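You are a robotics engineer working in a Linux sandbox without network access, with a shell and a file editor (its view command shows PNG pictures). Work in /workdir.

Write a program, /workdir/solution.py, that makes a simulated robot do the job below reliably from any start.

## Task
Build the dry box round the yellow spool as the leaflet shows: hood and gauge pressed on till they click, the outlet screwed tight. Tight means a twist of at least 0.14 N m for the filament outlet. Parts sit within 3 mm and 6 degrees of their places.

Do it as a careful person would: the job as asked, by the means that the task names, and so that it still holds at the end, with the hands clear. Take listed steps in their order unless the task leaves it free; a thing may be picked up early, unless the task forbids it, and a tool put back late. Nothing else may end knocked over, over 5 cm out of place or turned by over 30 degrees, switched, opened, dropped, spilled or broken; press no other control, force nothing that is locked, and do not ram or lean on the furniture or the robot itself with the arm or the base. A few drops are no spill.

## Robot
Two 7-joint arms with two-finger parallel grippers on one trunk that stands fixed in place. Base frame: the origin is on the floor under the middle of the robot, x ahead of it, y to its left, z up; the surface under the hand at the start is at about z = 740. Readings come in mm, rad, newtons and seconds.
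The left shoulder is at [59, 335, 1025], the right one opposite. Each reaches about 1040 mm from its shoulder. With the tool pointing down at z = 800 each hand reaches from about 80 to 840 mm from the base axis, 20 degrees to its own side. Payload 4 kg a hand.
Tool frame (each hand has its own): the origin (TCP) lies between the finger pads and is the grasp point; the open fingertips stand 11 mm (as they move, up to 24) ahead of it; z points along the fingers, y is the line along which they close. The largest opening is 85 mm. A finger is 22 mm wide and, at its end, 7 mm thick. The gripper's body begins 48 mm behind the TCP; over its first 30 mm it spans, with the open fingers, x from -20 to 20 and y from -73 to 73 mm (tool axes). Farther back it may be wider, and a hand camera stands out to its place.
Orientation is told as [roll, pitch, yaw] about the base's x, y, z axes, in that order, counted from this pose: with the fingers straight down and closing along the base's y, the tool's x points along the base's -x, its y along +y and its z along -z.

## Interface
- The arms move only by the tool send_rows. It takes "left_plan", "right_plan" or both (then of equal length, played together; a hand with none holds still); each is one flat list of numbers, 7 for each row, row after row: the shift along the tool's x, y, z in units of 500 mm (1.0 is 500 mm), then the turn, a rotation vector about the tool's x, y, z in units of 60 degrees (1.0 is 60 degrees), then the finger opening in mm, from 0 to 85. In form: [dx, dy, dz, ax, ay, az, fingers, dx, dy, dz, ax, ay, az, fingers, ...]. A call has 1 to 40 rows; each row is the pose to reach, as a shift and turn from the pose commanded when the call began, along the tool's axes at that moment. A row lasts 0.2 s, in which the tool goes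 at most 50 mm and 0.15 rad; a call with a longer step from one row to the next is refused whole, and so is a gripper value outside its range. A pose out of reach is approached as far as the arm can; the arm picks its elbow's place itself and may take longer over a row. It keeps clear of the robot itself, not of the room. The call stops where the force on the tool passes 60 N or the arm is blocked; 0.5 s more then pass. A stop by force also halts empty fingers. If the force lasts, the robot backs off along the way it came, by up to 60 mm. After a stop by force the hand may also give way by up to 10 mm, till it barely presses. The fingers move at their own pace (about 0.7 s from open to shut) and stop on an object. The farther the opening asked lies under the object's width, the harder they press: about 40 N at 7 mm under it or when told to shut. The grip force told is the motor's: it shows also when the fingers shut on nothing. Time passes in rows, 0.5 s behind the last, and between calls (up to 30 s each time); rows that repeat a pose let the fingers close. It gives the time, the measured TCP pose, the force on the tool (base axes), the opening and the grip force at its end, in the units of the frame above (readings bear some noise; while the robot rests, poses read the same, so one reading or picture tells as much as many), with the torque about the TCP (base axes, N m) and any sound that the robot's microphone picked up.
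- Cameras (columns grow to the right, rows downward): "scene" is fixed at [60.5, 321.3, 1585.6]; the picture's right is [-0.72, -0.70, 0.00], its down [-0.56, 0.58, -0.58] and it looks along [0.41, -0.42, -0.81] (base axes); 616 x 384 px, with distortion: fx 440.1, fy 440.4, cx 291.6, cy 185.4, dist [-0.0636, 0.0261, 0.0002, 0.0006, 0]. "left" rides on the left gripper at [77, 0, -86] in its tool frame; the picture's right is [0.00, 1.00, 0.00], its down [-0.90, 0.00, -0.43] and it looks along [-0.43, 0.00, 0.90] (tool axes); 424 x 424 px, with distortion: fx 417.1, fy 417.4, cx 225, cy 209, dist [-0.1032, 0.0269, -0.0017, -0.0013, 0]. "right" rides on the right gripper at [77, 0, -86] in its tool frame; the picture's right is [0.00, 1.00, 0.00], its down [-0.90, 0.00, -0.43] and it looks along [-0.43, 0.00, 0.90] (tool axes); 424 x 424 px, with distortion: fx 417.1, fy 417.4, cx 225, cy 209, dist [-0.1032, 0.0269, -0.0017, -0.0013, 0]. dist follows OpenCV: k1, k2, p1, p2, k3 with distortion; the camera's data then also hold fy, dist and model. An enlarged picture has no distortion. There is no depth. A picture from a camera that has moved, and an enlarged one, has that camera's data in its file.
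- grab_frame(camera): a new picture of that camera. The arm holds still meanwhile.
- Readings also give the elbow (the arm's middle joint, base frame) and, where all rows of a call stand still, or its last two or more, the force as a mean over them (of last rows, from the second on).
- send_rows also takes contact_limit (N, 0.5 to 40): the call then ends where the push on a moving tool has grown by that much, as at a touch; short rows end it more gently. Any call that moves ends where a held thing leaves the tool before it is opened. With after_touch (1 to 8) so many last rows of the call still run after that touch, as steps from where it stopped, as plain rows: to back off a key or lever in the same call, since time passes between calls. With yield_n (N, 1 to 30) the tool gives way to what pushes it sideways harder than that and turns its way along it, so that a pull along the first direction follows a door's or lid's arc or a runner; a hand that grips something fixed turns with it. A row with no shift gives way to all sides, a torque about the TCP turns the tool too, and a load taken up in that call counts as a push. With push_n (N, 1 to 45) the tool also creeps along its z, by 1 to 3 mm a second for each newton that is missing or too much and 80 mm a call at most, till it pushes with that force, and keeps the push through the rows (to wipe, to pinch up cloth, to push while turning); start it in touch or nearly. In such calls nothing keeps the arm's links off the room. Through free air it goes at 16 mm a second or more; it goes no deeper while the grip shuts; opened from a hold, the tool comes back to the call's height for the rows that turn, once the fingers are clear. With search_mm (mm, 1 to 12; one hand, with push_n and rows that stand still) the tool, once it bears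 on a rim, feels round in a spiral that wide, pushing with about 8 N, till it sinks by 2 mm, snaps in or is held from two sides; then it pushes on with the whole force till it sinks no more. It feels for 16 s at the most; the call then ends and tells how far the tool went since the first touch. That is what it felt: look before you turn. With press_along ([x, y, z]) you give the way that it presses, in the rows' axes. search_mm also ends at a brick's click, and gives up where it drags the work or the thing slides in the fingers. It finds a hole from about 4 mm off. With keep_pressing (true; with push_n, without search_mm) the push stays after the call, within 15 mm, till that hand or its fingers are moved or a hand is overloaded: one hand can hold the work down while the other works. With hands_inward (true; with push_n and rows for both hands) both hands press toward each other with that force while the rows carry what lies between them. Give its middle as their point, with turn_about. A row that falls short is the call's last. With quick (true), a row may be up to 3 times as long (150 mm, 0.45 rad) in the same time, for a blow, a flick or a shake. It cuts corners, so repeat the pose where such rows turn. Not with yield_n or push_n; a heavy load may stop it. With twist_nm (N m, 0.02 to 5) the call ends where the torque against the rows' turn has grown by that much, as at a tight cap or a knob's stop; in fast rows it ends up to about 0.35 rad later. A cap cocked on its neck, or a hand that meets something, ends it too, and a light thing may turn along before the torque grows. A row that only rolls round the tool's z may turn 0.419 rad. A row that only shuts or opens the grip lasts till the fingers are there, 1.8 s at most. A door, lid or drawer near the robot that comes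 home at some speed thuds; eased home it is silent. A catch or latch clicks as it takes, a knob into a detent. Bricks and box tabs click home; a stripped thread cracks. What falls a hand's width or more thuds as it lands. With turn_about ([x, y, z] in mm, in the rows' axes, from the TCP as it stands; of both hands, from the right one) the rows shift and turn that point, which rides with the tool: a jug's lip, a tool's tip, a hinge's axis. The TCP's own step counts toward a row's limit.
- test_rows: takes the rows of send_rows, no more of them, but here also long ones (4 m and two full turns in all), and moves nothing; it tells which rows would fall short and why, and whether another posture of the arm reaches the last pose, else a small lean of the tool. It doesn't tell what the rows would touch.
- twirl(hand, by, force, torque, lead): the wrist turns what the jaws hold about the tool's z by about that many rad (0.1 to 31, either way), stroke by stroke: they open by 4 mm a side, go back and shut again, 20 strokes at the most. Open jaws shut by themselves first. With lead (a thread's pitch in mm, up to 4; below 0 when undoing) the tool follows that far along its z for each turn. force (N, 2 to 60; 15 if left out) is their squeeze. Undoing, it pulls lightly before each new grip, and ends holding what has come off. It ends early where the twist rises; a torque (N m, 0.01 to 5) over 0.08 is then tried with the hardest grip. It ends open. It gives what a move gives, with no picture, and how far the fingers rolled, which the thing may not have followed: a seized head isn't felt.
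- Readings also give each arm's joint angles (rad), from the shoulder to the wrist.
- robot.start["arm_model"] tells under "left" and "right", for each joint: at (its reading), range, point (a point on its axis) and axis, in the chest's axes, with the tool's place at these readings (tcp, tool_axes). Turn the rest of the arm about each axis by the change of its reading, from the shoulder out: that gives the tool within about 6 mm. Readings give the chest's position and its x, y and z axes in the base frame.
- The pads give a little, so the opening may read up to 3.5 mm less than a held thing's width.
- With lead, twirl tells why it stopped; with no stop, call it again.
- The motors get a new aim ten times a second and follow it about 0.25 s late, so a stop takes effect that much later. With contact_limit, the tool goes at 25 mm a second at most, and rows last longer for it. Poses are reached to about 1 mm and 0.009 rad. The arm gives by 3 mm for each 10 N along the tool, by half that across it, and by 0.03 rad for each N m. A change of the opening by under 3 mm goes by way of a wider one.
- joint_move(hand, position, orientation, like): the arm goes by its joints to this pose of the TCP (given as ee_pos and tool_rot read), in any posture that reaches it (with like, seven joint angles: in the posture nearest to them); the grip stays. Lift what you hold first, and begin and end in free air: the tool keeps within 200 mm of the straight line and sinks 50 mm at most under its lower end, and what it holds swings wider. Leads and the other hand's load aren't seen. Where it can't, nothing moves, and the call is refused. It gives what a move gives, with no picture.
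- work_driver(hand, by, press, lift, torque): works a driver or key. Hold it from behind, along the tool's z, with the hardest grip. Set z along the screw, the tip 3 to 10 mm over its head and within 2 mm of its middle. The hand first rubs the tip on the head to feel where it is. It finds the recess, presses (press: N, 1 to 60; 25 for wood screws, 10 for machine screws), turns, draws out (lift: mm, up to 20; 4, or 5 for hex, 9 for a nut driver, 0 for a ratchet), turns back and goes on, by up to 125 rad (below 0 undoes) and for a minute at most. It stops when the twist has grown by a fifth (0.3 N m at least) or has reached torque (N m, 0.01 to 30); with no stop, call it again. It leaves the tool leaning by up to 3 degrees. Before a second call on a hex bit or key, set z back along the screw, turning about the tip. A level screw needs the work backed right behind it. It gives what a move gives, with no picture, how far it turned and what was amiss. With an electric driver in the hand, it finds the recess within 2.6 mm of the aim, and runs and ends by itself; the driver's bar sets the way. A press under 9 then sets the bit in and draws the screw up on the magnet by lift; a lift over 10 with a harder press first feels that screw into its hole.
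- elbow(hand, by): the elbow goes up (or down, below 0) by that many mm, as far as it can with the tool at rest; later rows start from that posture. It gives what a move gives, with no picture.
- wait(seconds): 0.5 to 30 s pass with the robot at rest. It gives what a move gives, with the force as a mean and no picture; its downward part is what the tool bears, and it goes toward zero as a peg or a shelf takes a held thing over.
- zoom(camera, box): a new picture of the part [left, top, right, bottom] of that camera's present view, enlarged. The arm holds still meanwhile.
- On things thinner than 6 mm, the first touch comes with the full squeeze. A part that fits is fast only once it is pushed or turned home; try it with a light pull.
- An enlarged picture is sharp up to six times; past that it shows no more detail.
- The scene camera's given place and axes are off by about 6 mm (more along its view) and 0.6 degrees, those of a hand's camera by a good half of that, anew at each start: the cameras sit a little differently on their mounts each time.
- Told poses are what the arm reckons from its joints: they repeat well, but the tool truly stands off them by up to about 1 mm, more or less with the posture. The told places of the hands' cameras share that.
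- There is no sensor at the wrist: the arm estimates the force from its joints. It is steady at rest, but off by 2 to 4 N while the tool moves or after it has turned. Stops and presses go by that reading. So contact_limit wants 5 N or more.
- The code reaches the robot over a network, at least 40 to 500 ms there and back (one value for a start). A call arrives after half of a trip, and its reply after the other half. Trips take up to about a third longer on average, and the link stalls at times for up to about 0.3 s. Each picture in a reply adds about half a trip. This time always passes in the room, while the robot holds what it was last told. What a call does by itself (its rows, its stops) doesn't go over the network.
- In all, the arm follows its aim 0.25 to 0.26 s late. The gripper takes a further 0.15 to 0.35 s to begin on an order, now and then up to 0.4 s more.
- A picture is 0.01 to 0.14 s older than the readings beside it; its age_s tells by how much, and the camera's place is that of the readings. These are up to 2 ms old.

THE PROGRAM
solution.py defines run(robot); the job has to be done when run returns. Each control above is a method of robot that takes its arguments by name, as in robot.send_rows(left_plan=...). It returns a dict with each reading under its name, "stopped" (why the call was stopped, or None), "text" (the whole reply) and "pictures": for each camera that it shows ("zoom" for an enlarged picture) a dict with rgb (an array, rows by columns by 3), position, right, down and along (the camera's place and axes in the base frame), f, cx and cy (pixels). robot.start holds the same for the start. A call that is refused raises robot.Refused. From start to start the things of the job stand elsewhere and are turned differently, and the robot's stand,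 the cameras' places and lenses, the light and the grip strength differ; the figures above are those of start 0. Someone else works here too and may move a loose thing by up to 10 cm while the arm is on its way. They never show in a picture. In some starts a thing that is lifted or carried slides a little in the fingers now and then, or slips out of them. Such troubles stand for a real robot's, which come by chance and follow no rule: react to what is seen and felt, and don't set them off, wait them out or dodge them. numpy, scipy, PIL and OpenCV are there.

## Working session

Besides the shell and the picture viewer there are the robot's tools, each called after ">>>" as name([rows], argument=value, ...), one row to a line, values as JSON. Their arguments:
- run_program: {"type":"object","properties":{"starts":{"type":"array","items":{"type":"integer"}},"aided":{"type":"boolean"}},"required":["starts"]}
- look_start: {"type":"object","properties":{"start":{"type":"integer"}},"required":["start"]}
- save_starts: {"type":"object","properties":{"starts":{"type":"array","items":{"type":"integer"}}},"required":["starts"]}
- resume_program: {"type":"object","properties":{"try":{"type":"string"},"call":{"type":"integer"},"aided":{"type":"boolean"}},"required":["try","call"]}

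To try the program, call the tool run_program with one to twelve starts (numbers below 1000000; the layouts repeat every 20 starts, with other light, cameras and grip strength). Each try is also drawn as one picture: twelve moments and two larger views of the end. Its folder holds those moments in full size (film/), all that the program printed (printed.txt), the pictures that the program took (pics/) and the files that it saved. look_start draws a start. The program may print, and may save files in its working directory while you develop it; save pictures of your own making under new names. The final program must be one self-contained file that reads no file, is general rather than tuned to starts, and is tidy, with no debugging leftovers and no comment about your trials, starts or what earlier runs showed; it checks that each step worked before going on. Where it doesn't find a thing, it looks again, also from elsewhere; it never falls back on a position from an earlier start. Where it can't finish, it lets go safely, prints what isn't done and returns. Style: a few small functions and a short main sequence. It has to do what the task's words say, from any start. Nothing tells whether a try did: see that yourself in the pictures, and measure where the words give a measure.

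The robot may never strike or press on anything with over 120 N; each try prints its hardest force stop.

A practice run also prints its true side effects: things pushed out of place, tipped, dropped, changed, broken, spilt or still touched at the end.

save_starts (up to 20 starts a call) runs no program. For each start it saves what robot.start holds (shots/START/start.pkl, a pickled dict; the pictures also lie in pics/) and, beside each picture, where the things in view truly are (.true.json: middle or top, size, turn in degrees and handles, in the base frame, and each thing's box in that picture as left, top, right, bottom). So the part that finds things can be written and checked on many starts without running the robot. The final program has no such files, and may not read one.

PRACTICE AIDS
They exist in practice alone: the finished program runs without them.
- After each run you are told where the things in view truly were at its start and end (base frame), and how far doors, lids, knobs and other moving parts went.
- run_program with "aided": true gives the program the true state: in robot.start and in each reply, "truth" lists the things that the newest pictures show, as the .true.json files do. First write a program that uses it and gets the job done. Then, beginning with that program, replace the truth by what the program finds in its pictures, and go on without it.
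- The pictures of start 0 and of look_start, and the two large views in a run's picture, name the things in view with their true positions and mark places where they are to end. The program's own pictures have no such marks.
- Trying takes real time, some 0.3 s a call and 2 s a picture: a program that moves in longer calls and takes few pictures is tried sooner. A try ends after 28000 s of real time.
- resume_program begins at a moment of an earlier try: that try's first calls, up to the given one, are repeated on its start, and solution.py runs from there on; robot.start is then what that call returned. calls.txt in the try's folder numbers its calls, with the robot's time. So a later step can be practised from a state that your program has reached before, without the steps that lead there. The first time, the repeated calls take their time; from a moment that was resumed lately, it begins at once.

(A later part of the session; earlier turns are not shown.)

```bash
cd /workdir; cat src/a_head.py src/b_things.py
```

```text
"""Build the filament dry box: pod, rollers, spool, hood, gauge and outlet, in the leaflet's order.

Lengths are in mm, angles in rad. A pose is a 4 x 4 matrix. A thing's frame has its origin in the
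middle of its underside and z up. A hand's frame has its origin at the TCP, z up along the wrist,
y along the closing line, and the camera on its -x side.
"""
from dataclasses import dataclass, field, replace
from itertools import chain, product
from operator import itemgetter

import cv2
import numpy as np
from numpy.linalg import inv, norm
from scipy.ndimage import map_coordinates
from scipy.spatial.transform import Rotation

PI = np.pi
TABLE = 740.0
TO_TOOL = np.array([-1.0, 1.0, -1.0])  # hand axes to the robot's tool axes
first = itemgetter(0)


class Trouble(Exception):
    """A step did not go as it should, and can be tried again."""


class Failure(Exception):
    """The job cannot be finished."""


# ---------------------------------------------------------------- geometry

def pose(x=0.0, y=0.0, z=0.0, yaw=0.0, pitch=0.0, roll=0.0):
    T = np.eye(4)
    T[:3, :3] = Rotation.from_euler('xyz', [roll, pitch, yaw]).as_matrix()
    T[:3, 3] = x, y, z
    return T


def apply(T, points):
    return points @ T[:3, :3].T + T[:3, 3]


def raised(T, dz):
    return pose(z=dz) @ T


def wrap(angle):
    return (angle + PI) % (2 * PI) - PI


def lean_of(T):
    """The rotation vector that tips the vertical onto the pose's z axis."""
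    axis = np.cross([0, 0, 1], T[:3, 2])
    return axis * np.arctan2(norm(axis), T[2, 2]) / max(norm(axis), 1e-9)


def tilt_of(T):
    return np.arccos(np.clip(T[2, 2], -1, 1))


def yaw_of(T):
    R = Rotation.from_rotvec(-lean_of(T)).as_matrix() @ T[:3, :3]
    return np.arctan2(R[1, 0], R[0, 0])


def turned(T, rotvec, pivot):
    M = np.eye(4)
    M[:3, :3] = Rotation.from_rotvec(rotvec).as_matrix()
    M[:3, 3] = pivot - M[:3, :3] @ pivot
    return M @ T


def between(A, B, t):
    M = turned(A, Rotation.from_matrix(B[:3, :3] @ A[:3, :3].T).as_rotvec() * t, A[:3, 3])
    M[:3, 3] += (B - A)[:3, 3] * t
    return M


def gap(A, B):
    return norm((B - A)[:3, 3])


def angle(A, B):
    return np.arccos(np.clip((np.sum(A[:3, :3] * B[:3, :3]) - 1) / 2, -1, 1))


def in_steps(poses, step, turn=0.13):
    """The poses after the first, with more put in wherever the way between two is too long."""
    out = []
    for A, B in zip(poses, poses[1:]):
        n = int(max(gap(A, B) / step, angle(A, B) / turn)) + 1
        out += [between(A, B, k / n) for k in range(1, n + 1)]
    return out


def grid(xs, ys, zs):
    return np.stack(np.meshgrid(xs, ys, zs, indexing='ij'), axis=-1).squeeze()


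def block(length, width, z0, z1, x=0.0, y=0.0, n=2):
    """The corners of a box, or a lattice of n points a side through it."""
    sides = (np.linspace(x - length / 2, x + length / 2, n), np.linspace(y - width / 2, y + width / 2, n),
             np.linspace(z0, z1, n))
    return np.array(list(product(*sides)))


def disc(diameter, *heights, x=0.0):
    a = np.linspace(0, 2 * PI, 48, endpoint=False)
    return np.array([[x + diameter / 2 * np.cos(t), diameter / 2 * np.sin(t), z] for z in heights for t in a])


def wheel(diameter, axis_z, *offsets, axis='x'):
    """Circles round a level axis."""
    return disc(diameter, *offsets)[:, [2, 1, 0] if axis == 'x' else [0, 2, 1]] + [0, 0, axis_z]


def tip_length(opening):
    """How far the fingertips stand below the TCP."""
    return 57.15 * np.sqrt(1 - (opening / 114.3 - 0.085) ** 2) - 31.9


def hand_blocks(opening, n=2):
    """Pads, fingers, knuckles, body, plug, camera and wrist, in the hand's frame."""
    tip, half = -tip_length(opening), opening / 2
    fingers = [b for s in (-1, 1) for b in (block(22, 7, tip, tip + 38, 0, s * (half + 3.5), n),
                                            block(24, 8, tip + 12, tip + 45, 0, s * (half + 11), n),
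                                            block(40, 32, tip + 42, 50, 0, s * (half + 15), n))]
    return fingers + [block(42, 124 + opening / 4, 48, 95, n=n), block(26, 60, 82, 122, 43, n=n), block(40, 40, 76, 120, -80, n=n),
                      disc(82, *np.linspace(90, 320, n)), block(44, 98, 142, 180, -60, n=n)]


# ---------------------------------------------------------------- how the things look

@dataclass(frozen=True)
class Colour:
    """Tones are log ratios against the wood of the table."""
    edge: tuple             # weights of red, green and blue whose sum falls off at its edge
    blueness: tuple = (-9, 9)
    redness: tuple = (-9, 9)
    lightness: tuple = (-9, 9)
    either: bool = False    # whether what lies behind it is as often lighter as darker


WHITE = Colour((-0.4, 0, 1), (0.2, 0.85), (-9, 0.1), (0.05, 9))
PALE = Colour((-0.4, 0, 1), (-0.05, 0.85), (-9, 0.07), (-0.8, 9), either=True)
SLATE = Colour((-1, 0, 0.4), (0.25, 0.85), (-9, 0.1), (-9, -0.05))
DARK = Colour((-1, 0, 0.4), (-0.25, 0.85), (-9, 0.25), (-9, -0.12))
BLACK = Colour((-0.5, -0.5, 0), (-9, 9), (-9, 0.3), (-9, -0.1))
ORANGE = Colour((1, 0, -1), (-9, -0.35), (0.12, 0.75))
RED = Colour((1, -1, 0), (-9, 9), (0.42, 9))
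BLUE = Colour((-1, 0, 1), (0.58, 9), either=True)
YELLOW = Colour((0, 1, -1), (-9, -0.45), (-9, 0.22))
BRASS = Colour((1, 0, -0.5), (-9, 9), (-9, 0.4), (-0.7, 9), either=True)
STEEL = Colour((-1, 0, 0.3))
HOLE = Colour((-0.3, -0.3, -0.3))
RIDGE = Colour((0.3, 0.3, 0.3))
PLATE = Colour((-1, 0, 1), (0.1, 9))


@dataclass
class Mark:
    """A convex piece of a thing. One without a colour only hides the others."""
    colour: Colour
    points: np.ndarray
    layer: int = 0          # marks of a lower layer always lie behind


@dataclass
class Look:
    marks: list
    patch: tuple            # the middle of the patch of colour that gives the thing away
    radius: float           # of that patch
    colours: tuple          # of that patch
    headings: np.ndarray    # the yaws to try
    tilts: tuple = ()       # how it may lie when it has fallen, rolled about its x axis
    face: str = ''          # what shows on its top
    hollow: float = 0.0     # the share of the patch's radius that is a hole
    loose: bool = True      # whether it may come to lie anyhow
    axle: str = ''          # the level axis, if any, about which a turn does not show
    trim: list = ()         # finer marks, to measure it by from near

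    @property
    def points(self):
        return np.concatenate([m.points for m in self.marks if m.colour])

    @property
    def middle(self):
        return (self.points.min(0) + self.points.max(0)) / 2

    def lowest(self, T):
        return apply(T, self.points)[:, 2].min()


def yaws(n, span):
    return np.arange(n) * span / n


def pad(side):
    """An open finger's pad, with its rounded tip."""
    rim = [(s * (6.13 + 4.82 * np.cos(a)), -6.18 - 4.82 * np.sin(a)) for s in (-1, 1) for a in np.linspace(0, PI / 2, 7)]
    return np.array([[x, side * y, z] for x, z in [*rim, (-10.95, 22), (10.95, 22)] for y in (42.6, 49.2)])


FINGERS = [m for s in (-1, 1) for m in (Mark(STEEL, pad(s)), Mark(None, block(24, 12, 1, 34, 0, s * 54.5)),
                                        Mark(None, block(40, 32, 22, 50, 0, s * 57)))]
FORKS = [block(18, 6, 10, 40, x, y) for x in (-42, 42) for y in (-29, 29)]
HANDLE = np.r_[block(35, 15.6, 176.6, 198.4, 4.1), block(32.6, 13.2, 176.6, 199.5, 4.1)]
FALLEN = (0.4, 0.75, 1.15, PI / 2, PI)
LOOKS = {
    'base': Look([Mark(DARK, np.r_[block(167.5, 82.8, 1.2, 9), block(165.5, 80.8, 0, 10)]),
                  *[Mark(None, b) for b in (block(154, 70, 10, 19), *FORKS)]],
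                 (0, 0, 10), 80, (SLATE,), yaws(48, PI), loose=False,
                 trim=[Mark(PLATE, block(166, 82, 10, 10), -3), Mark(RIDGE, disc(50.4, 15), -2), Mark(HOLE, disc(47.5, 15), -1),
                       *[Mark(RIDGE, block(150, 1.7, 19.5, 19.5, y=y), -1) for y in (-32.2, 32.2)],
                       *[Mark(RIDGE, block(1.7, 66, 19.5, 19.5, x), -1) for x in (-74.1, 74.1)], *[Mark(None, b) for b in FORKS]]),
    'stand': Look([Mark(BLACK, disc(9, 14))], (0, 0, 14), 5, (BLACK,), [0], loose=False),
    'pod': Look([Mark(PALE, np.r_[disc(43.9, 14.1, 17.3), disc(42.6, 18)]), Mark(ORANGE, disc(43.8, 0.6, 14))],
                (0, 0, 12), 22, (WHITE, ORANGE), [0], FALLEN, 'dots'),
    'roller': Look([*[Mark(RED, wheel(25.8, 13, 24.3 * s, 25 * s)) for s in (-1, 1)], Mark(RED, wheel(19.7, 13, -24.3, 24.3)),
                    *[Mark(None, wheel(8, 13, 25 * s, 32 * s)) for s in (-1, 1)]], (0, 0, 13), 25, (RED,), yaws(18, PI), axle='x'),
    'spool': Look([*[Mark(BLACK, wheel(139.8, 70, 20 * s, 22 * s, axis='y')) for s in (-1, 1)],
                   Mark(YELLOW, wheel(122.3, 70, -20, 20, axis='y'))], (0, 0, 90), 55, (YELLOW,), yaws(36, PI), axle='y'),
    'hood': Look([Mark(WHITE, disc(49, 176.6, 177.5, x=-50)), Mark(HOLE, disc(38.5, 177.5, x=-50)), Mark(BLACK, HANDLE),
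                  Mark(BRASS, disc(21.4, 176.6, 179.7, x=54)), Mark(HOLE, disc(12.3, 179.7, x=54))],
                 (-50, 0, 178), 25, (WHITE,), yaws(72, 2 * PI), hollow=0.72),
    'gauge': Look([Mark(PALE, np.r_[disc(45.1, 8.5, 18.6), disc(44.4, 19)]), Mark(PALE, disc(38, 0.7, 8.5))],
                  (0, 0, 12), 22, (WHITE,), [0], FALLEN, 'digits'),
    'outlet': Look([Mark(BLUE, disc(26.1, 8.9, 19.8)), Mark(BLACK, disc(10.2, 27, 29.8)), Mark(None, disc(11, 19.8, 26)),
                    Mark(BRASS, disc(8.5, 0, 8.9))], (0, 0, 14), 13, (BLUE,), [0], (0.75, PI / 2, 2.35, PI)),
}


# ---------------------------------------------------------------- how the things are handled

def turns(n, axis_z=0.0, pitches=(0,), rolls=(0,)):
    """Even turns about the vertical, each with these tips about a point at the given height."""
    return [pose(z=axis_z, yaw=a, pitch=b, roll=c) @ pose(z=-axis_z) for a, b, c in product(yaws(n, 2 * PI), pitches, rolls)]


@dataclass
class Kind:
    size: tuple                 # length, width and height
    grasp: tuple = (0, 0, 0)    # where the TCP holds it
    turns: list = None          # turns that leave it the same
    width: float = 0.0          # between the pads
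    release: float = 0.0        # the opening that lets it go
    over: float = 45.0          # this high above its seat it clears the work
    entry: float = 12.0         # from this high above its seat it may touch
    creep: float = 2.5          # the length of one step down from there
    click: float = 0.0          # if it clicks home: the hardest push to try, in N
    play: float = 2.0           # if not: how far above its seat it may come to bear
    pace: float = 21.0          # how far it is carried in one row
    rest: float = 0.0           # its underside above the table, as it is laid out
    solids: list = None         # what it takes up, where one box is too rough


KINDS = {
    'base': Kind((168, 84, 40), solids=[block(168, 84, 0, 16), *FORKS]),
    'leaflet': Kind((420, 193, 265)),
    'chock': Kind((112, 64, 26)),
    'stand': Kind((36, 36, 14)),
    'pod': Kind((44, 44, 18), (0, 0, 30), turns(24), 44, 52, 45, 9),
    'roller': Kind((64, 26, 26), (0, 0, 32), turns(2, 13, rolls=(0, -0.22, 0.22)), 20, 27, 35, 13),
    'spool': Kind((140, 44, 140), (0, 0, 128), turns(2, 70, (0, -0.3, 0.3, -0.55, 0.55)), 44, 62, 35, 9,
                  play=5, pace=11, rest=7, solids=[wheel(140, 70, -22, 22, axis='y')]),
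    'hood': Kind((161, 77, 200), (4, 0, 202.5), turns(1), 16, 40, 176, 14, click=24, solids=[block(161, 77, 0, 179), HANDLE]),
    'gauge': Kind((45, 45, 19), (0, 0, 31.5), turns(24), 45, 55, 45, 11, 1.4, click=10),
    'outlet': Kind((26, 26, 31), (0, 0, 32), turns(24), 26, 36, 40, 7, 1.4),
}


@dataclass(eq=False)
class Thing:
    name: str
    host: 'Thing' = None                        # what it goes onto
    seats: list = field(default_factory=list)   # its equally good places, in the host's frame
    seat: np.ndarray = None                     # the one that it has been fitted to
    seen: np.ndarray = None                     # till then: where it was last seen

    @property
    def kind(self):
        return KINDS[self.name]

    @property
    def T(self):
        return self.seen if self.seat is None else self.host.T @ self.seat

    @T.setter
    def T(self, T):
        if self.seat is None:
            self.seen = T
        else:
            self.host.T = T @ inv(self.seat)

    def top(self, points, margin):
        """How high it reaches at each of these places, if it is widened by the margin."""
        (length, width, height), T = self.kind.size, self.T
        level, tops = pose(*T[:3, 3], yaw_of(T)), np.full(points.shape[:-1], -np.inf)
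        x, y, _ = np.moveaxis(apply(inv(level), points), -1, 0)
        if self.name == 'leaflet':  # its origin is under its front edge, from where it leans back
            return np.where((abs(x) < length / 2 + margin) & (y > -margin), TABLE + np.minimum(2 * (y + margin), height), tops)
        for solid in self.kind.solids or [block(length, width, 0, height)]:
            corners = apply(inv(level) @ T, solid)
            (x0, y0, _), (x1, y1, z1) = corners.min(0) - margin, corners.max(0) + [margin, margin, T[2, 3]]
            tops = np.where((x > x0) & (x < x1) & (y > y0) & (y < y1), np.maximum(tops, z1), tops)
        return tops


def kit():
    """The base, and the parts in the order of the leaflet."""
    base = Thing('base')
    hood = Thing('hood', base, [pose(z=10, yaw=a) for a in (0, PI)])
    return base, [
        Thing('pod', base, [pose(z=10, yaw=a + b) for a in (-PI / 2, PI / 2) for b in (0, -0.25, 0.25)]),
        *[Thing('roller', base, [pose(x, 0, 21, a) for x in (-42, 42) for a in (-PI / 2, PI / 2)]) for _ in range(2)],
        Thing('spool', base, [pose(z=32) @ turn for turn in KINDS['spool'].turns]),
        hood,
        Thing('gauge', hood, [pose(-50, 0, 171.5, a + b) for a in (0, PI) for b in (0, -0.3, 0.3, -0.6, 0.6)]),
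        Thing('outlet', hood, [pose(54, 0, 177, a + PI / 4) for a in (0, PI)])]
```

```bash
cd /workdir; cat src/c_see.py src/d_arm.py
```

```text
# ---------------------------------------------------------------- pictures

CAMERA = pose(-77, 0, 87, PI / 2, 0, PI - 0.4451)  # in the hand's frame: x right, y down, z along the view
GOOD, FAIR = 0.72, 0.52  # likenesses that end a search, and that are the least to go by


def hull(pixels):
    return cv2.convexHull(pixels.astype(np.float32), returnPoints=False)[:, 0]


def sample(image, pixels, outside=0.0):
    return map_coordinates(image, [pixels[..., 1], pixels[..., 0]], order=1, cval=outside)


class View:
    """A picture from a hand's camera, and where things fall in it."""

    def __init__(self, picture, hand, mount, wood):
        self.rgb = cv2.GaussianBlur((picture['rgb'] / wood).astype(np.float32), (0, 0), 0.7)
        self.logs = np.log(self.rgb + 0.03)
        self.tones = self.logs @ np.float32([[-1, 1, 0], [0, -1, 1], [1, 0, 0]])
        self.f, self.centre = picture['f'], np.array([picture['cx'], picture['cy']])
        self.hand, self.camera = hand, hand @ mount
        self.to_camera, self.eye = inv(self.camera), self.camera[:3, 3]
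        self.hidden, self.maps = np.zeros(self.rgb.shape[:2], np.float32), {}

    def project(self, points):
        q = apply(self.to_camera, points)
        return self.f * q[..., :2] / np.maximum(q[..., 2:], 5) + self.centre

    def scale(self, point):
        """Pixels to a mm at this place."""
        return self.f / norm(point - self.eye)

    def hide(self, T, marks):
        for mark in marks:
            u = np.clip(self.project(apply(T, mark.points)), -4000, 4000)
            cv2.fillConvexPoly(self.hidden, np.round(u[hull(u)]).astype(np.int32), float(mark.colour is not HOLE))

    def map(self, colour):
        """How well each pixel fits the colour, and its shade, which falls off at that colour's edges."""
        if colour not in self.maps:
            low, high = np.float32([colour.blueness, colour.redness, colour.lightness]).T
            fit = np.clip(np.minimum(self.tones - low, high - self.tones) / 0.14 + 0.5, 0, 1).prod(axis=-1)
            self.maps[colour] = fit, self.logs @ np.float32(colour.edge)
        return self.maps[colour]

    def outline(self, points, spacing):
        """Places along the outline of a convex solid, their pixels, and the outward normals in the picture."""
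        u = self.project(points)
        a = hull(u)
        b = np.roll(a, -1)
        side = u[b] - u[a]
        length = norm(side, axis=1) + 1e-9
        end = np.cumsum(length)
        s = np.arange(0, end[-1], max(min(spacing, end[-1] / 12), end[-1] / 500))
        k = np.searchsorted(end, s)
        t = ((end[k] - s) / length[k])[:, None]
        places = points[a[k]] * t + points[b[k]] * (1 - t)
        return places, self.project(places), side[k, ::-1] * [1, -1] / length[k, None]

    def outlines(self, T, marks, reach):
        """The marks' outlines, without what a nearer mark hides or what has the same colour right behind it."""
        marks = sorted(marks, key=lambda m: (m.layer, -norm(apply(T, m.points.mean(0)) - self.eye)))
        lines = [self.outline(apply(T, m.points), 1.5 * reach) for m in marks]
        for i, (mark, (places, u, normals)) in enumerate(zip(marks, lines)):
            if mark.colour:
                free, sides = np.ones(len(u), bool), np.array([u - reach * normals, u + 1.5 * normals])
                for k, (other, (_, v, out)) in enumerate(zip(marks, lines)):
                    inner, outer = (sides @ out.T - (v * out).sum(1)).max(-1) < 0.5
                    if k < i:
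                        free[outer] = other.colour not in (None, mark.colour)
                    elif k > i:
                        free[inner | outer] = False
                yield mark.colour, places[free], u[free], normals[free]

    def likeness(self, T, marks, shifts, tolerance):
        """For each shift of the marks, the share of their outlines that has its colour within and an edge across."""
        reach = max(1.7, tolerance * self.scale(apply(T, marks[0].points.mean(0))))
        hits, count = 0.0, 1.0
        for colour, places, _, normals in self.outlines(T, marks, reach):
            (fit, shade), u = self.map(colour), self.project(places + shifts[:, None])
            inner, outer, seen = u - reach * normals, u + reach * normals, 1 - sample(self.hidden, u, 1)
            contrast = np.clip((sample(shade, inner, -9) - sample(shade, outer, 9)) / 0.25, 0, 1)
            hits, count = hits + (sample(fit, inner) * contrast * seen).sum(1), count + (0.4 + 0.6 * seen).sum(1)
        return hits / count

    def match(self, poses, marks, shifts, tolerance):
        """The likeliest of these poses, each with each of the shifts."""
        scores = np.array([self.likeness(T, marks, shifts, tolerance) for T in poses])
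        i, k = np.unravel_index(scores.argmax(), scores.shape)
        return pose(*shifts[k]) @ poses[i], scores[i, k]

    def edges(self, T, marks, reach):
        """Look across the marks' outlines for their edges: places, normals, offsets in pixels, contrasts."""
        found, steps = [], np.arange(-reach - 1.5, reach + 1.6, 0.5)
        for colour, places, u, normals in self.outlines(T, marks, 2):
            across, i = u[:, None] + normals[:, None] * steps[:, None], np.arange(len(u))
            values = np.dstack([sample(self.rgb[..., c], across, np.nan) for c in range(3)])
            change = np.nan_to_num(values[:, :-4] - values[:, 4:]) * (sample(self.hidden, across[:, 2:-2], 1) < 0.01)[..., None]
            fall = 0.6 * norm(change, axis=-1) if colour.either else change @ colour.edge
            k = np.clip(np.argmax(fall * np.exp(-(steps[2:-2] / reach) ** 2), axis=1), 1, len(steps) - 6)
            a, b, c = fall[i, k - 1], fall[i, k], fall[i, k + 1]
            offsets = steps[k + 2] + 0.25 * np.clip((a - c) / np.minimum(a - 2 * b + c, -1e-6), -3, 3)
            contrasts, seen = np.maximum(b, 0) * (b > 0.97 * np.maximum(a, c)), sample(self.hidden, u, 1) < 0.01
            found.append([v[seen] for v in (places, normals, offsets, contrasts)])
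        return [np.concatenate(v) for v in zip(*found)]

    def face_fits(self, T, face):
        """Whether the side of a thing that is turned to the camera shows this face, if it is the top, and else none."""
        sight = apply(inv(T), self.eye)
        if not face or abs(sight[2] - 9) < 0.55 * norm(sight):
            return True
        u = self.project(apply(T, grid(*[np.arange(-11, 11.1, 0.5)] * 2, 18.5 * (sight[2] > 0))))
        redness, lightness = sample(self.tones[..., 1], u), sample(self.tones[..., 2], u)
        dots = np.mean(redness > np.median(redness) + 0.08) > 0.06
        digits = np.mean(lightness < np.median(lightness) - 0.2) > 0.03
        return ('dots' if dots else 'digits' if digits else '') == (face if sight[2] > 0 else '')


def refine(views, T, marks, frame, slack, reaches):
    """Move the marks from this pose onto their edges; the slack tells how freely along and about each axis of the frame.

    Returns the share of the outlines that then lies on edges, in the direction where it is least, and the new pose.
    """
    state, local, prior = np.zeros(6), inv(frame) @ T, 1 / np.square(slack)
    for reach in np.repeat(reaches, 2):
        found = []
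        for view in views:
            radius = max(2.0, reach * view.scale(apply(T, marks[0].points.mean(0))))
            places, normals, offsets, contrasts = view.edges(T, marks, radius)
            q = apply(view.to_camera, places)
            pull = np.c_[normals, -(normals * q[:, :2]).sum(1) / q[:, 2]] * view.f / q[:, 2:] @ (view.to_camera @ frame)[:3, :3]
            rows = np.c_[pull, np.cross(apply(inv(frame), places) - state[:3], pull)]
            found.append((rows / radius * 4, offsets / radius * 4, contrasts ** 2 / (contrasts ** 2 + 0.001), normals))
        J, e, sure, normals = map(np.concatenate, zip(*found))
        step = np.zeros(6)
        for _ in range(6):
            W = J.T * (0.2 * sure / (1 + (e - J @ step) ** 2) ** 2)
            step = np.linalg.solve(W @ J + np.diag(prior), W @ e - prior * state)
        state += step
        T = frame @ pose(*state[:3]) @ turned(local, state[3:], np.zeros(3))
    facing = (normals @ [[1, 0.71, 0, -0.71], [0, 0.71, 1, 0.71]]) ** 2
    return min(sure * (abs(e - J @ step) < 2.5) @ facing / (facing.sum(0) + 6)), T


def settle(view, T, look):
    """Fit a thing at rest: on the level where it is thought to be, or else free in height and tilt. Returns likeness and pose."""
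    frame, best = pose(*apply(T, np.array(look.patch)), yaw_of(T)), None
    tips = [1e-4 if axis == look.axle else 0.3 for axis in 'xy']
    for slack in ([8, 8, 1e-3, 1e-4, 1e-4, 0.2], [8, 8, 15, *tips, 0.2])[:1 + look.loose]:
        T = refine([view], T, look.marks, frame, slack, (5, 2.5, 1.2, 0.6))[1]
        score = view.likeness(T, look.marks, np.zeros((1, 3)), 0.8)[0]
        if best is None or look.lowest(T) > TABLE - 4 and score > best[0] + 0.15 * (tilt_of(best[1]) < 0.1):
            best = score, T
    if look.trim and view.scale(T[:3, 3]) > 1.2:
        share, T = lock(view, T, look.trim)
        return share + 0.25, T
    return best


def lock(view, T, marks):
    """Fit a thing that stands level within a few mm of this pose. Returns share and pose."""
    shifts = grid(*[np.arange(-7, 7.1)] * 2, 0).reshape(-1, 3)
    T = view.match([T @ pose(yaw=a) for a in (0, -0.02, 0.02)], marks, shifts, 0.8)[0]
    return refine([view], T, marks, T, [4, 4, 1e-3, 1e-4, 1e-4, 0.05], (1.2, 0.6))


def patches(view, look, height):
    """The places at this height that have the thing's colours in them and not round them, the clearest first."""
    step = max(look.radius / 8, 1.5)
    places = grid(np.arange(180, 880, step), np.arange(-620, 420, step), height)
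    u = view.project(places)
    fit = np.max([sample(view.map(c)[0] * (1 - view.hidden), u) for c in look.colours], axis=0)
    if look.hollow:  # a thin ring on a ground of its own colour
        shade = sample(view.map(look.colours[0])[1], u)
        fit *= np.clip(cv2.morphologyEx(shade, cv2.MORPH_TOPHAT, np.ones((5, 5))) / 0.15, 0, 1)
    radii = norm(grid(*[np.arange(-12, 13) * step] * 2, 0), axis=-1) / look.radius
    inner, outer = (radii >= look.hollow) & (radii < 1), (radii > 1.15) & (radii < 1.5)
    response = cv2.filter2D(fit, -1, inner / inner.sum() - outer / outer.sum())
    peaks = (response == cv2.dilate(response, np.ones((13, 13)))) & (response > 0.08)
    return places[peaks][np.argsort(-response[peaks])]


def search(view, look, level, tilt, allowed):
    """Look for a thing that lies on this level with this tilt. Yields likenesses and poses."""
    tolerance, patch, large = 2 + look.radius / 40, np.array(look.patch), look.radius > 40
    lies = [pose(yaw=a, roll=tilt) for a in (yaws(20, 2 * PI) if 0 < tilt < PI else look.headings)]
    lies = [raised(L, level - (look.lowest(L) if tilt else 0)) for L in lies]
    middles, span = [apply(L, patch) for L in lies], 1.3 * tolerance * (np.arange(-7, 8) if large else np.arange(-3, 4))
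    for place in [p for p in patches(view, look, middles[0][2]) if allowed(p)][:5]:
        for _ in range(1 + large):
            poses = [pose(*place - m) @ L for L, m in zip(lies, middles)]
            T, score = view.match(poses, look.marks, grid(span, span, 0).reshape(-1, 3), tolerance)
            place = apply(T, patch)
        if score > 0.3:
            yield settle(view, T, look)


def fit_in_hand(view, T, look):
    """Fit a held part: where it was in the fingers, or else slid, or else turned between them. Returns share and pose."""
    middle, axes, fine = apply(T, look.middle), view.hand[:3, :3], max(0.5, look.radius / 40)
    frame, aside = pose(*middle - view.hand[:3, 3]) @ view.hand, view.camera[:3, 1]
    share, firm = refine([view], T, look.marks, frame, [1.5, 0.5, 0.2, 0.008, 0.002, 0.004], (2, 1, fine))
    options = [(share + 0.1 * (norm(apply(firm, look.middle) - middle) < 2), firm)]
    for shift, pitch in product((-10, -5, 0, 5, 10), (0, -0.2, 0.2)) if options[0][0] < 0.85 else ():
        start, slack = pose(*shift * aside) @ turned(T, pitch * axes[:, 1], middle), [8, 0.5, 8, 0.008, abs(pitch) + 0.002, 0.004]
        share, slid = refine([view], start, look.marks, frame, slack, (4, 2, 1, fine))
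        options.append((share - (0.1 if angle(T, slid) > 0.08 else 1) * bool(pitch), slid))
    return max(options, key=first)


def find_mount(views):
    """The camera's true pose on the hand, from where the open fingers show in its pictures."""
    shifts = grid(*[np.arange(-10, 10.1, 1.25)] * 2, np.arange(-22, 27, 2)).reshape(-1, 3) @ -CAMERA[:3, :3].T
    T = pose(*shifts[np.argmax(sum(v.likeness(np.eye(4), FINGERS, shifts, 1.2) for v in views))])
    return inv(refine(views, T, FINGERS, T @ CAMERA, [4] * 3 + [0.006] * 3, (2, 1, 0.5, 0.4, 0.4))[1]) @ CAMERA


def find_leaflet(views):
    """The line on the table with paper behind it and none before it or beside it. Returns likeness and pose."""
    places = grid(np.arange(400, 900, 5), np.arange(-550, 550, 5), TABLE)
    seen = [sample(1 - v.hidden, v.project(places)) for v in views]
    paper = sum(s * sample(v.map(WHITE)[0], v.project(places)) for s, v in zip(seen, views)) / (sum(seen) + 0.01)
    options = []
    for yaw in np.arange(-0.5, 0.51, 0.04) - PI / 2:
        x, y, _ = np.moveaxis(apply(pose(yaw=-yaw), grid(*[np.arange(-250, 251, 5)] * 2, 0)), -1, 0)
        inner = (abs(x) < 210) & (y > 0) & (y < 30)
        outer = (abs(x) < 240) & (abs(y) < 30) & ~inner
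        response = cv2.filter2D(paper, -1, inner / inner.sum() - outer / outer.sum(), borderType=cv2.BORDER_CONSTANT)
        options.append((response.max(), pose(*places.reshape(-1, 3)[response.argmax()], yaw)))
    return max(options, key=first)


# ---------------------------------------------------------------- the arms

class Arm:
    """One arm: its readings, its reach, its basic moves and its camera."""
    UPPER, FORE, WRIST, REACH = 420.8, 314.3, 310.0, 718.0

    def __init__(self, robot, name):
        self.robot, self.name = robot, name
        self.side = s = 1 if name == 'left' else -1
        self.shoulder = np.array([60.0, 330.0 * s, 1025.0])
        self.parking = pose(380, 520 * s, 1100, 1.6 * s)
        self.vantages = [pose(x, y * s, 1170, yaw * s, 0.1) for x, y, yaw in (
            (350, 250, 0.15), (350, 40, -0.1), (450, 330, 1.3), (560, 120, 2.6), (450, 330, -1.2))]
        self.mount, self.wood = CAMERA, np.full(3, 150.0)
        self.load, self.grip = None, np.eye(4)  # what is held, and its pose in the hand
        self.heard, self.balked = [], []  # sounds, and poses that it was kept from reaching
        self.read(robot.start)
        self.aim, self.opening = self.T, 85.0

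    def read(self, reply):
        roll, pitch, yaw = reply[f'{self.name}_tool_rot']
        self.T = pose(*reply[f'{self.name}_ee_pos'], yaw, pitch, roll)
        self.lift_force = reply.get(f'{self.name}_mean force', reply[f'{self.name}_contact_force'])[2]
        self.width = reply[f'{self.name}_gripper_width']
        self.joints = reply[f'{self.name}_joint angles']
        self.heard += [s for line in reply['text'].splitlines() if line.startswith('heard:')
                       for s in line[6:].strip().split(', ')]
        return reply

    # ---- reach

    def azimuth(self, T):
        return np.arctan2(*(T[:3, 3] - self.shoulder)[1::-1])

    def twist(self, T):
        """The hand's yaw against the arm's plane; the last joint stops near 0 and 2 pi."""
        return (yaw_of(T) - self.azimuth(T)) % (2 * PI)

    def stretch(self, T):
        return norm(T[:3, 3] + self.WRIST * T[:3, 2] - self.shoulder)

    def reaches(self, T):
        v, d = T[:3, 3] + self.WRIST * T[:3, 2] - self.shoulder, self.stretch(T)
        if d > self.REACH:
            return False
        bend = np.arccos(np.clip((self.FORE ** 2 + d * d - self.UPPER ** 2) / (2 * self.FORE * d), -1, 1))
        rise = np.arcsin(v[2] / d) - bend
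        forearm = np.r_[v[:2] / norm(v[:2]) * np.cos(rise), np.sin(rise)]
        return -forearm @ T[:3, 2] > np.cos(1.97)

    def leaned(self, T):
        """The pose, leaned about the foot of the load as far as it takes to be in reach."""
        a, pivot = self.azimuth(T), (T @ self.grip)[:3, 3]
        for lean in np.arange(0, 0.7, 0.005):
            L = turned(T, lean * np.array([np.sin(a), -np.cos(a), 0]), pivot)
            if self.reaches(L):
                break
        return L

    def contorted(self):
        """Whether the elbow has wandered far from the plain elbow-up posture."""
        return max(abs(self.joints[2]), abs(self.joints[0] + self.side * self.azimuth(self.T))) > 1.3

    # ---- moves

    def sweep(self, goal, bow):
        """Poses from here to the goal, bowed aside, turning the way round that the wrist allows."""
        now = PI - self.side * self.joints[6]
        now += wrap(self.twist(self.aim) - now)
        turn, a, b = self.twist(goal) - now, self.aim[:3, 3], goal[:3, 3]
        if abs(wrap(turn)) < 0.15:
            turn = wrap(turn)
        poses = []
        for t in np.linspace(0, 1, int(max((norm((b - a)[:2]) + norm(bow)) / 20, abs(turn) / 0.12, angle(self.aim, goal) / 0.12)) + 2):
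            p = a + (b - a) * t + 4 * t * (1 - t) * bow
            T = pose(*p, self.azimuth(pose(*p)) + now + turn * t)
            poses.append(turned(T, lean_of(self.aim) * (1 - t) + lean_of(goal) * t, p))
        return np.array(poses)

    def follow(self, poses, opening=None, pressing=False, **options):
        """Play the poses as rows. Tells whether a touch that was asked for has ended them."""
        self.opening = self.opening if opening is None else opening
        for i in range(0, len(poses), 40):
            rows = []
            for T in poses[i:i + 40]:
                D = inv(self.aim) @ T
                turn = Rotation.from_matrix(D[:3, :3]).as_rotvec()
                rows += [*(D[:3, 3] * TO_TOOL / 500), *(turn * TO_TOOL / (PI / 3)), self.opening]
            reply = self.read(self.robot.send_rows(**{f'{self.name}_plan': [float(v) for v in rows]}, **options))
            if reply['stopped']:
                self.aim = self.T
                if 'force' in reply['stopped'] and 'contact_limit' not in options:
                    self.balked.append(poses[-1])
                if 'contact_limit' not in options:
                    raise Trouble(reply['stopped'].split(';')[0])
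                return True
            self.aim = T
        if not pressing:  # in free air the measured pose keeps the reckoned aim from drifting
            self.aim = between(self.aim, self.T, 0.5)
        return False

    def go(self, *goals, step=None, **options):
        """Straight through the goals, leaning where the arm is too short, and come to rest."""
        step = step or (self.load.kind.pace if self.load else 42)
        poses = [self.leaned(T) for T in in_steps([self.aim, *goals], step)]
        return self.follow(in_steps([self.aim, *poses, poses[-1]], 48, 0.145), **options)

    def fingers(self, opening, **options):
        self.follow([self.aim] * 2, opening, **options)

    def swing_to(self, T):
        """Go by the joints into the plain elbow-up posture."""
        like = [-self.side * self.azimuth(T), 0.3, 0, 1.4, 0, 1.4, self.side * (PI - self.twist(T))]
        angles = Rotation.from_matrix(T[:3, :3]).as_euler('xyz').tolist()
        self.read(self.robot.joint_move(hand=self.name, position=T[:3, 3].tolist(), orientation=angles, like=np.array(like).tolist()))
        self.aim = self.T

    # ---- the camera

    def picture(self, box=(0, 0, 424, 424)):
        return self.robot.zoom(camera=self.name, box=[int(b) for b in box])['pictures']['zoom']

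    def view_of(self, picture, past_load=True):
        """The picture, seen from where the hand stands now, without what the fingers and their load hide."""
        hand = self.T.copy()
        hand[:3, :3] = np.transpose([picture[k] for k in ('right', 'down', 'along')]) @ CAMERA[:3, :3].T
        view = View(picture, hand, self.mount, self.wood)
        if self.load and past_load:
            view.hide(hand @ self.grip, LOOKS[self.load.name].marks)
        view.hide(hand, [Mark(None, b) for b in hand_blocks(self.width)[:6]])
        return view

    def look(self, points=None, margin=18, past_load=True):
        """The whole view, or an enlarged one of these points."""
        if points is None:
            return self.view_of(self.picture(), past_load)
        lens, q = self.robot.start['pictures'][self.name], apply(inv(self.T @ self.mount), points)
        u = np.clip(0.97 * lens['f'] * q[:, :2] / np.maximum(q[:, 2:], 20) + [lens['cx'], lens['cy']], 0, 424)
        half = np.clip(np.ptp(u, axis=0).max() / 2 + margin * lens['f'] / norm(q.mean(0)), 36, 212)
        middle = np.clip((u.min(0) + u.max(0)) / 2, half, 424 - half)
        return self.view_of(self.picture([*middle - half, *middle + half]), past_load)

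    def finger_pictures(self):
        return [self.picture((left, 264, left + 160, 424)) for left in (0, 264)]

    def take_wood(self, picture):
        """Take the table's colour in this picture as the measure of all others."""
        view = self.view_of(picture)
        u = view.project(block(300, 600, TABLE, TABLE, 450, n=30))
        rgb = np.transpose([sample(view.rgb[..., c], u) for c in range(3)])[sample(view.hidden, u, 1) == 0] * self.wood
        self.wood = np.median(rgb[rgb[:, 0] > min(1.3, np.median(rgb[:, 0] / (rgb[:, 2] + 1))) * rgb[:, 2]], axis=0)
```

```bash
cd /workdir; cat src/e_scene.py
```

```text
# ---------------------------------------------------------------- what stands where

class Scene:
    def __init__(self):
        self.base, self.parts = kit()
        self.leaflet, self.chock, self.stand = Thing('leaflet'), Thing('chock'), Thing('stand')

    def named(self, name):
        return next(p for p in self.parts if p.name == name)

    def known(self):
        return [t for t in (self.base, *self.parts, self.leaflet, self.chock, self.stand) if t.T is not None]

    def built(self):
        return [self.base] + [p for p in self.parts if p.seat is not None]

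    def floor(self, arm, hands, opening, margin, ignore=()):
        """For each pose, the TCP's height at which the hand or its load would touch something below."""
        shape = np.concatenate(hand_blocks(opening, 4))
        if arm.load:
            length, width, height = arm.load.kind.size
            shape = np.r_[shape, apply(arm.grip, block(length, width, 0, height, n=4))]
        points = np.array([apply(H, shape) for H in hands])
        tops = [t.top(points, margin) for t in self.known() if t is not arm.load and t not in ignore]
        below = np.max([np.full(points.shape[:2], TABLE + 1), *tops], axis=0)
        return (below - points[..., 2]).max(axis=1) + np.array(hands)[:, 2, 3]

    def look_of(self, thing):
        """How the thing looks with what has been fitted onto it."""
        look = LOOKS[thing.name]
        covers = [Mark(None, apply(p.seat, m.points)) for p in self.parts if p.host is thing and p.seat is not None
                  for m in LOOKS[p.name].marks]
        return replace(look, marks=look.marks + covers, trim=look.trim and look.trim + covers, loose=look.loose and thing.seat is None)

    def may_be(self, thing, place, eye):
        """Whether what shows at this place is neither a drawing on the leaflet, nor within the base's plate, nor another part."""
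        sight = np.linspace(eye, place, 30)
        if self.leaflet.T is not None and (self.leaflet.top(sight, 8) > sight[:, 2]).any():
            return False
        if thing.host and self.base.T is not None and self.base.top(place, -6) > 0 and place[2] < TABLE + 16:
            return False
        others = [p for p in self.parts if p is not thing and p.T is not None and p.kind.size[2] < 40]
        return thing.kind.size[2] >= 40 or all(norm(apply(p.T, LOOKS[p.name].middle) - place) > 20 for p in others)

    def sightings(self, view, thing):
        """The ways in which the thing may lie in this picture, on the table or on its host, the upright ones first."""
        look, host = self.look_of(thing), thing.host
        for tilt in (0,) if thing.T is None else (0, *look.tilts):
            if thing.seat is None:
                yield from search(view, look, TABLE + thing.kind.rest, tilt, lambda p: self.may_be(thing, p, view.eye))
            if host and host.T is not None and thing.T is not None:
                yield from search(view, look, (host.T @ thing.seats[0])[2, 3], tilt,
                                  lambda p: host.top(p, 10) > 0 and self.may_be(thing, p, view.eye))

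    def examine(self, arm, thing, T):
        """Look closely for the thing at about this pose. Returns likeness and pose."""
        look, best = self.look_of(thing), (0, None)
        view = arm.look(apply(T, look.points))
        for score, T in chain([settle(view, T, look)], self.sightings(view, thing)):
            if score > best[0] and self.may_be(thing, apply(T, look.middle), view.eye) and view.face_fits(T, look.face):
                best = score, T
                if score > GOOD and tilt_of(T) < 0.1:
                    break
        return best

    def find(self, arm, view, thing):
        """Search a whole view for the thing, and examine the likeliest places. Returns likeness and pose."""
        best, tried = (0, None), []
        for score, T in sorted(self.sightings(view, thing), key=first, reverse=True):
            u = view.project(apply(T, LOOKS[thing.name].middle))
            if score > 0.45 and best[0] < GOOD and len(tried) < 3 and all(norm(u - v) > 20 for v in tried):
                tried.append(u)
                best = max(best, self.examine(arm, thing, T), key=first)
        return best

    def spot(self, arm, thing):
        """Look for the thing where it was, and else in the whole view. Tells whether it is found."""
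        best = self.examine(arm, thing, thing.T)
        if best[0] < GOOD:
            best = max(best, self.find(arm, arm.look(), thing), key=first)
        if best[0] > FAIR:
            thing.T = best[1]
        return best[0] > FAIR

    def track(self, arm, host):
        """Measure a host anew by what shows of it beside the fingers and the parts. Tells whether it is still there."""
        look = self.look_of(host)
        share, T = lock(arm.look(apply(host.T, look.points)), host.T, look.trim or look.marks)
        found = share > (0.17 if gap(T, host.T) < 2.5 else 0.33)
        if found:
            host.T = T
        return found

    def check_grip(self, arm):
        """Make sure that the part is still held, and measure how it sits in the fingers."""
        look = LOOKS[arm.load.name]
        view = arm.look(apply(arm.T @ arm.grip, look.points), 14, past_load=False)
        share, T = fit_in_hand(view, view.hand @ arm.grip, look)
        if share > 0.3:
            arm.grip = inv(view.hand) @ T
        else:
            arm.fingers(0)
        if arm.width < 8:
            raise Trouble('it has slipped out')

    def sits_well(self, arm, part, seat):
        """Whether the part is seen in its seat."""
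        self.track(arm, part.host)
        look, T = LOOKS[part.name], part.host.T @ seat
        score, seen = settle(arm.look(apply(T, look.points), 12), T, look)
        return score > 0.4 and norm(apply(seen, look.points) - apply(T, look.points), axis=1).max() < 2 + part.kind.play
```

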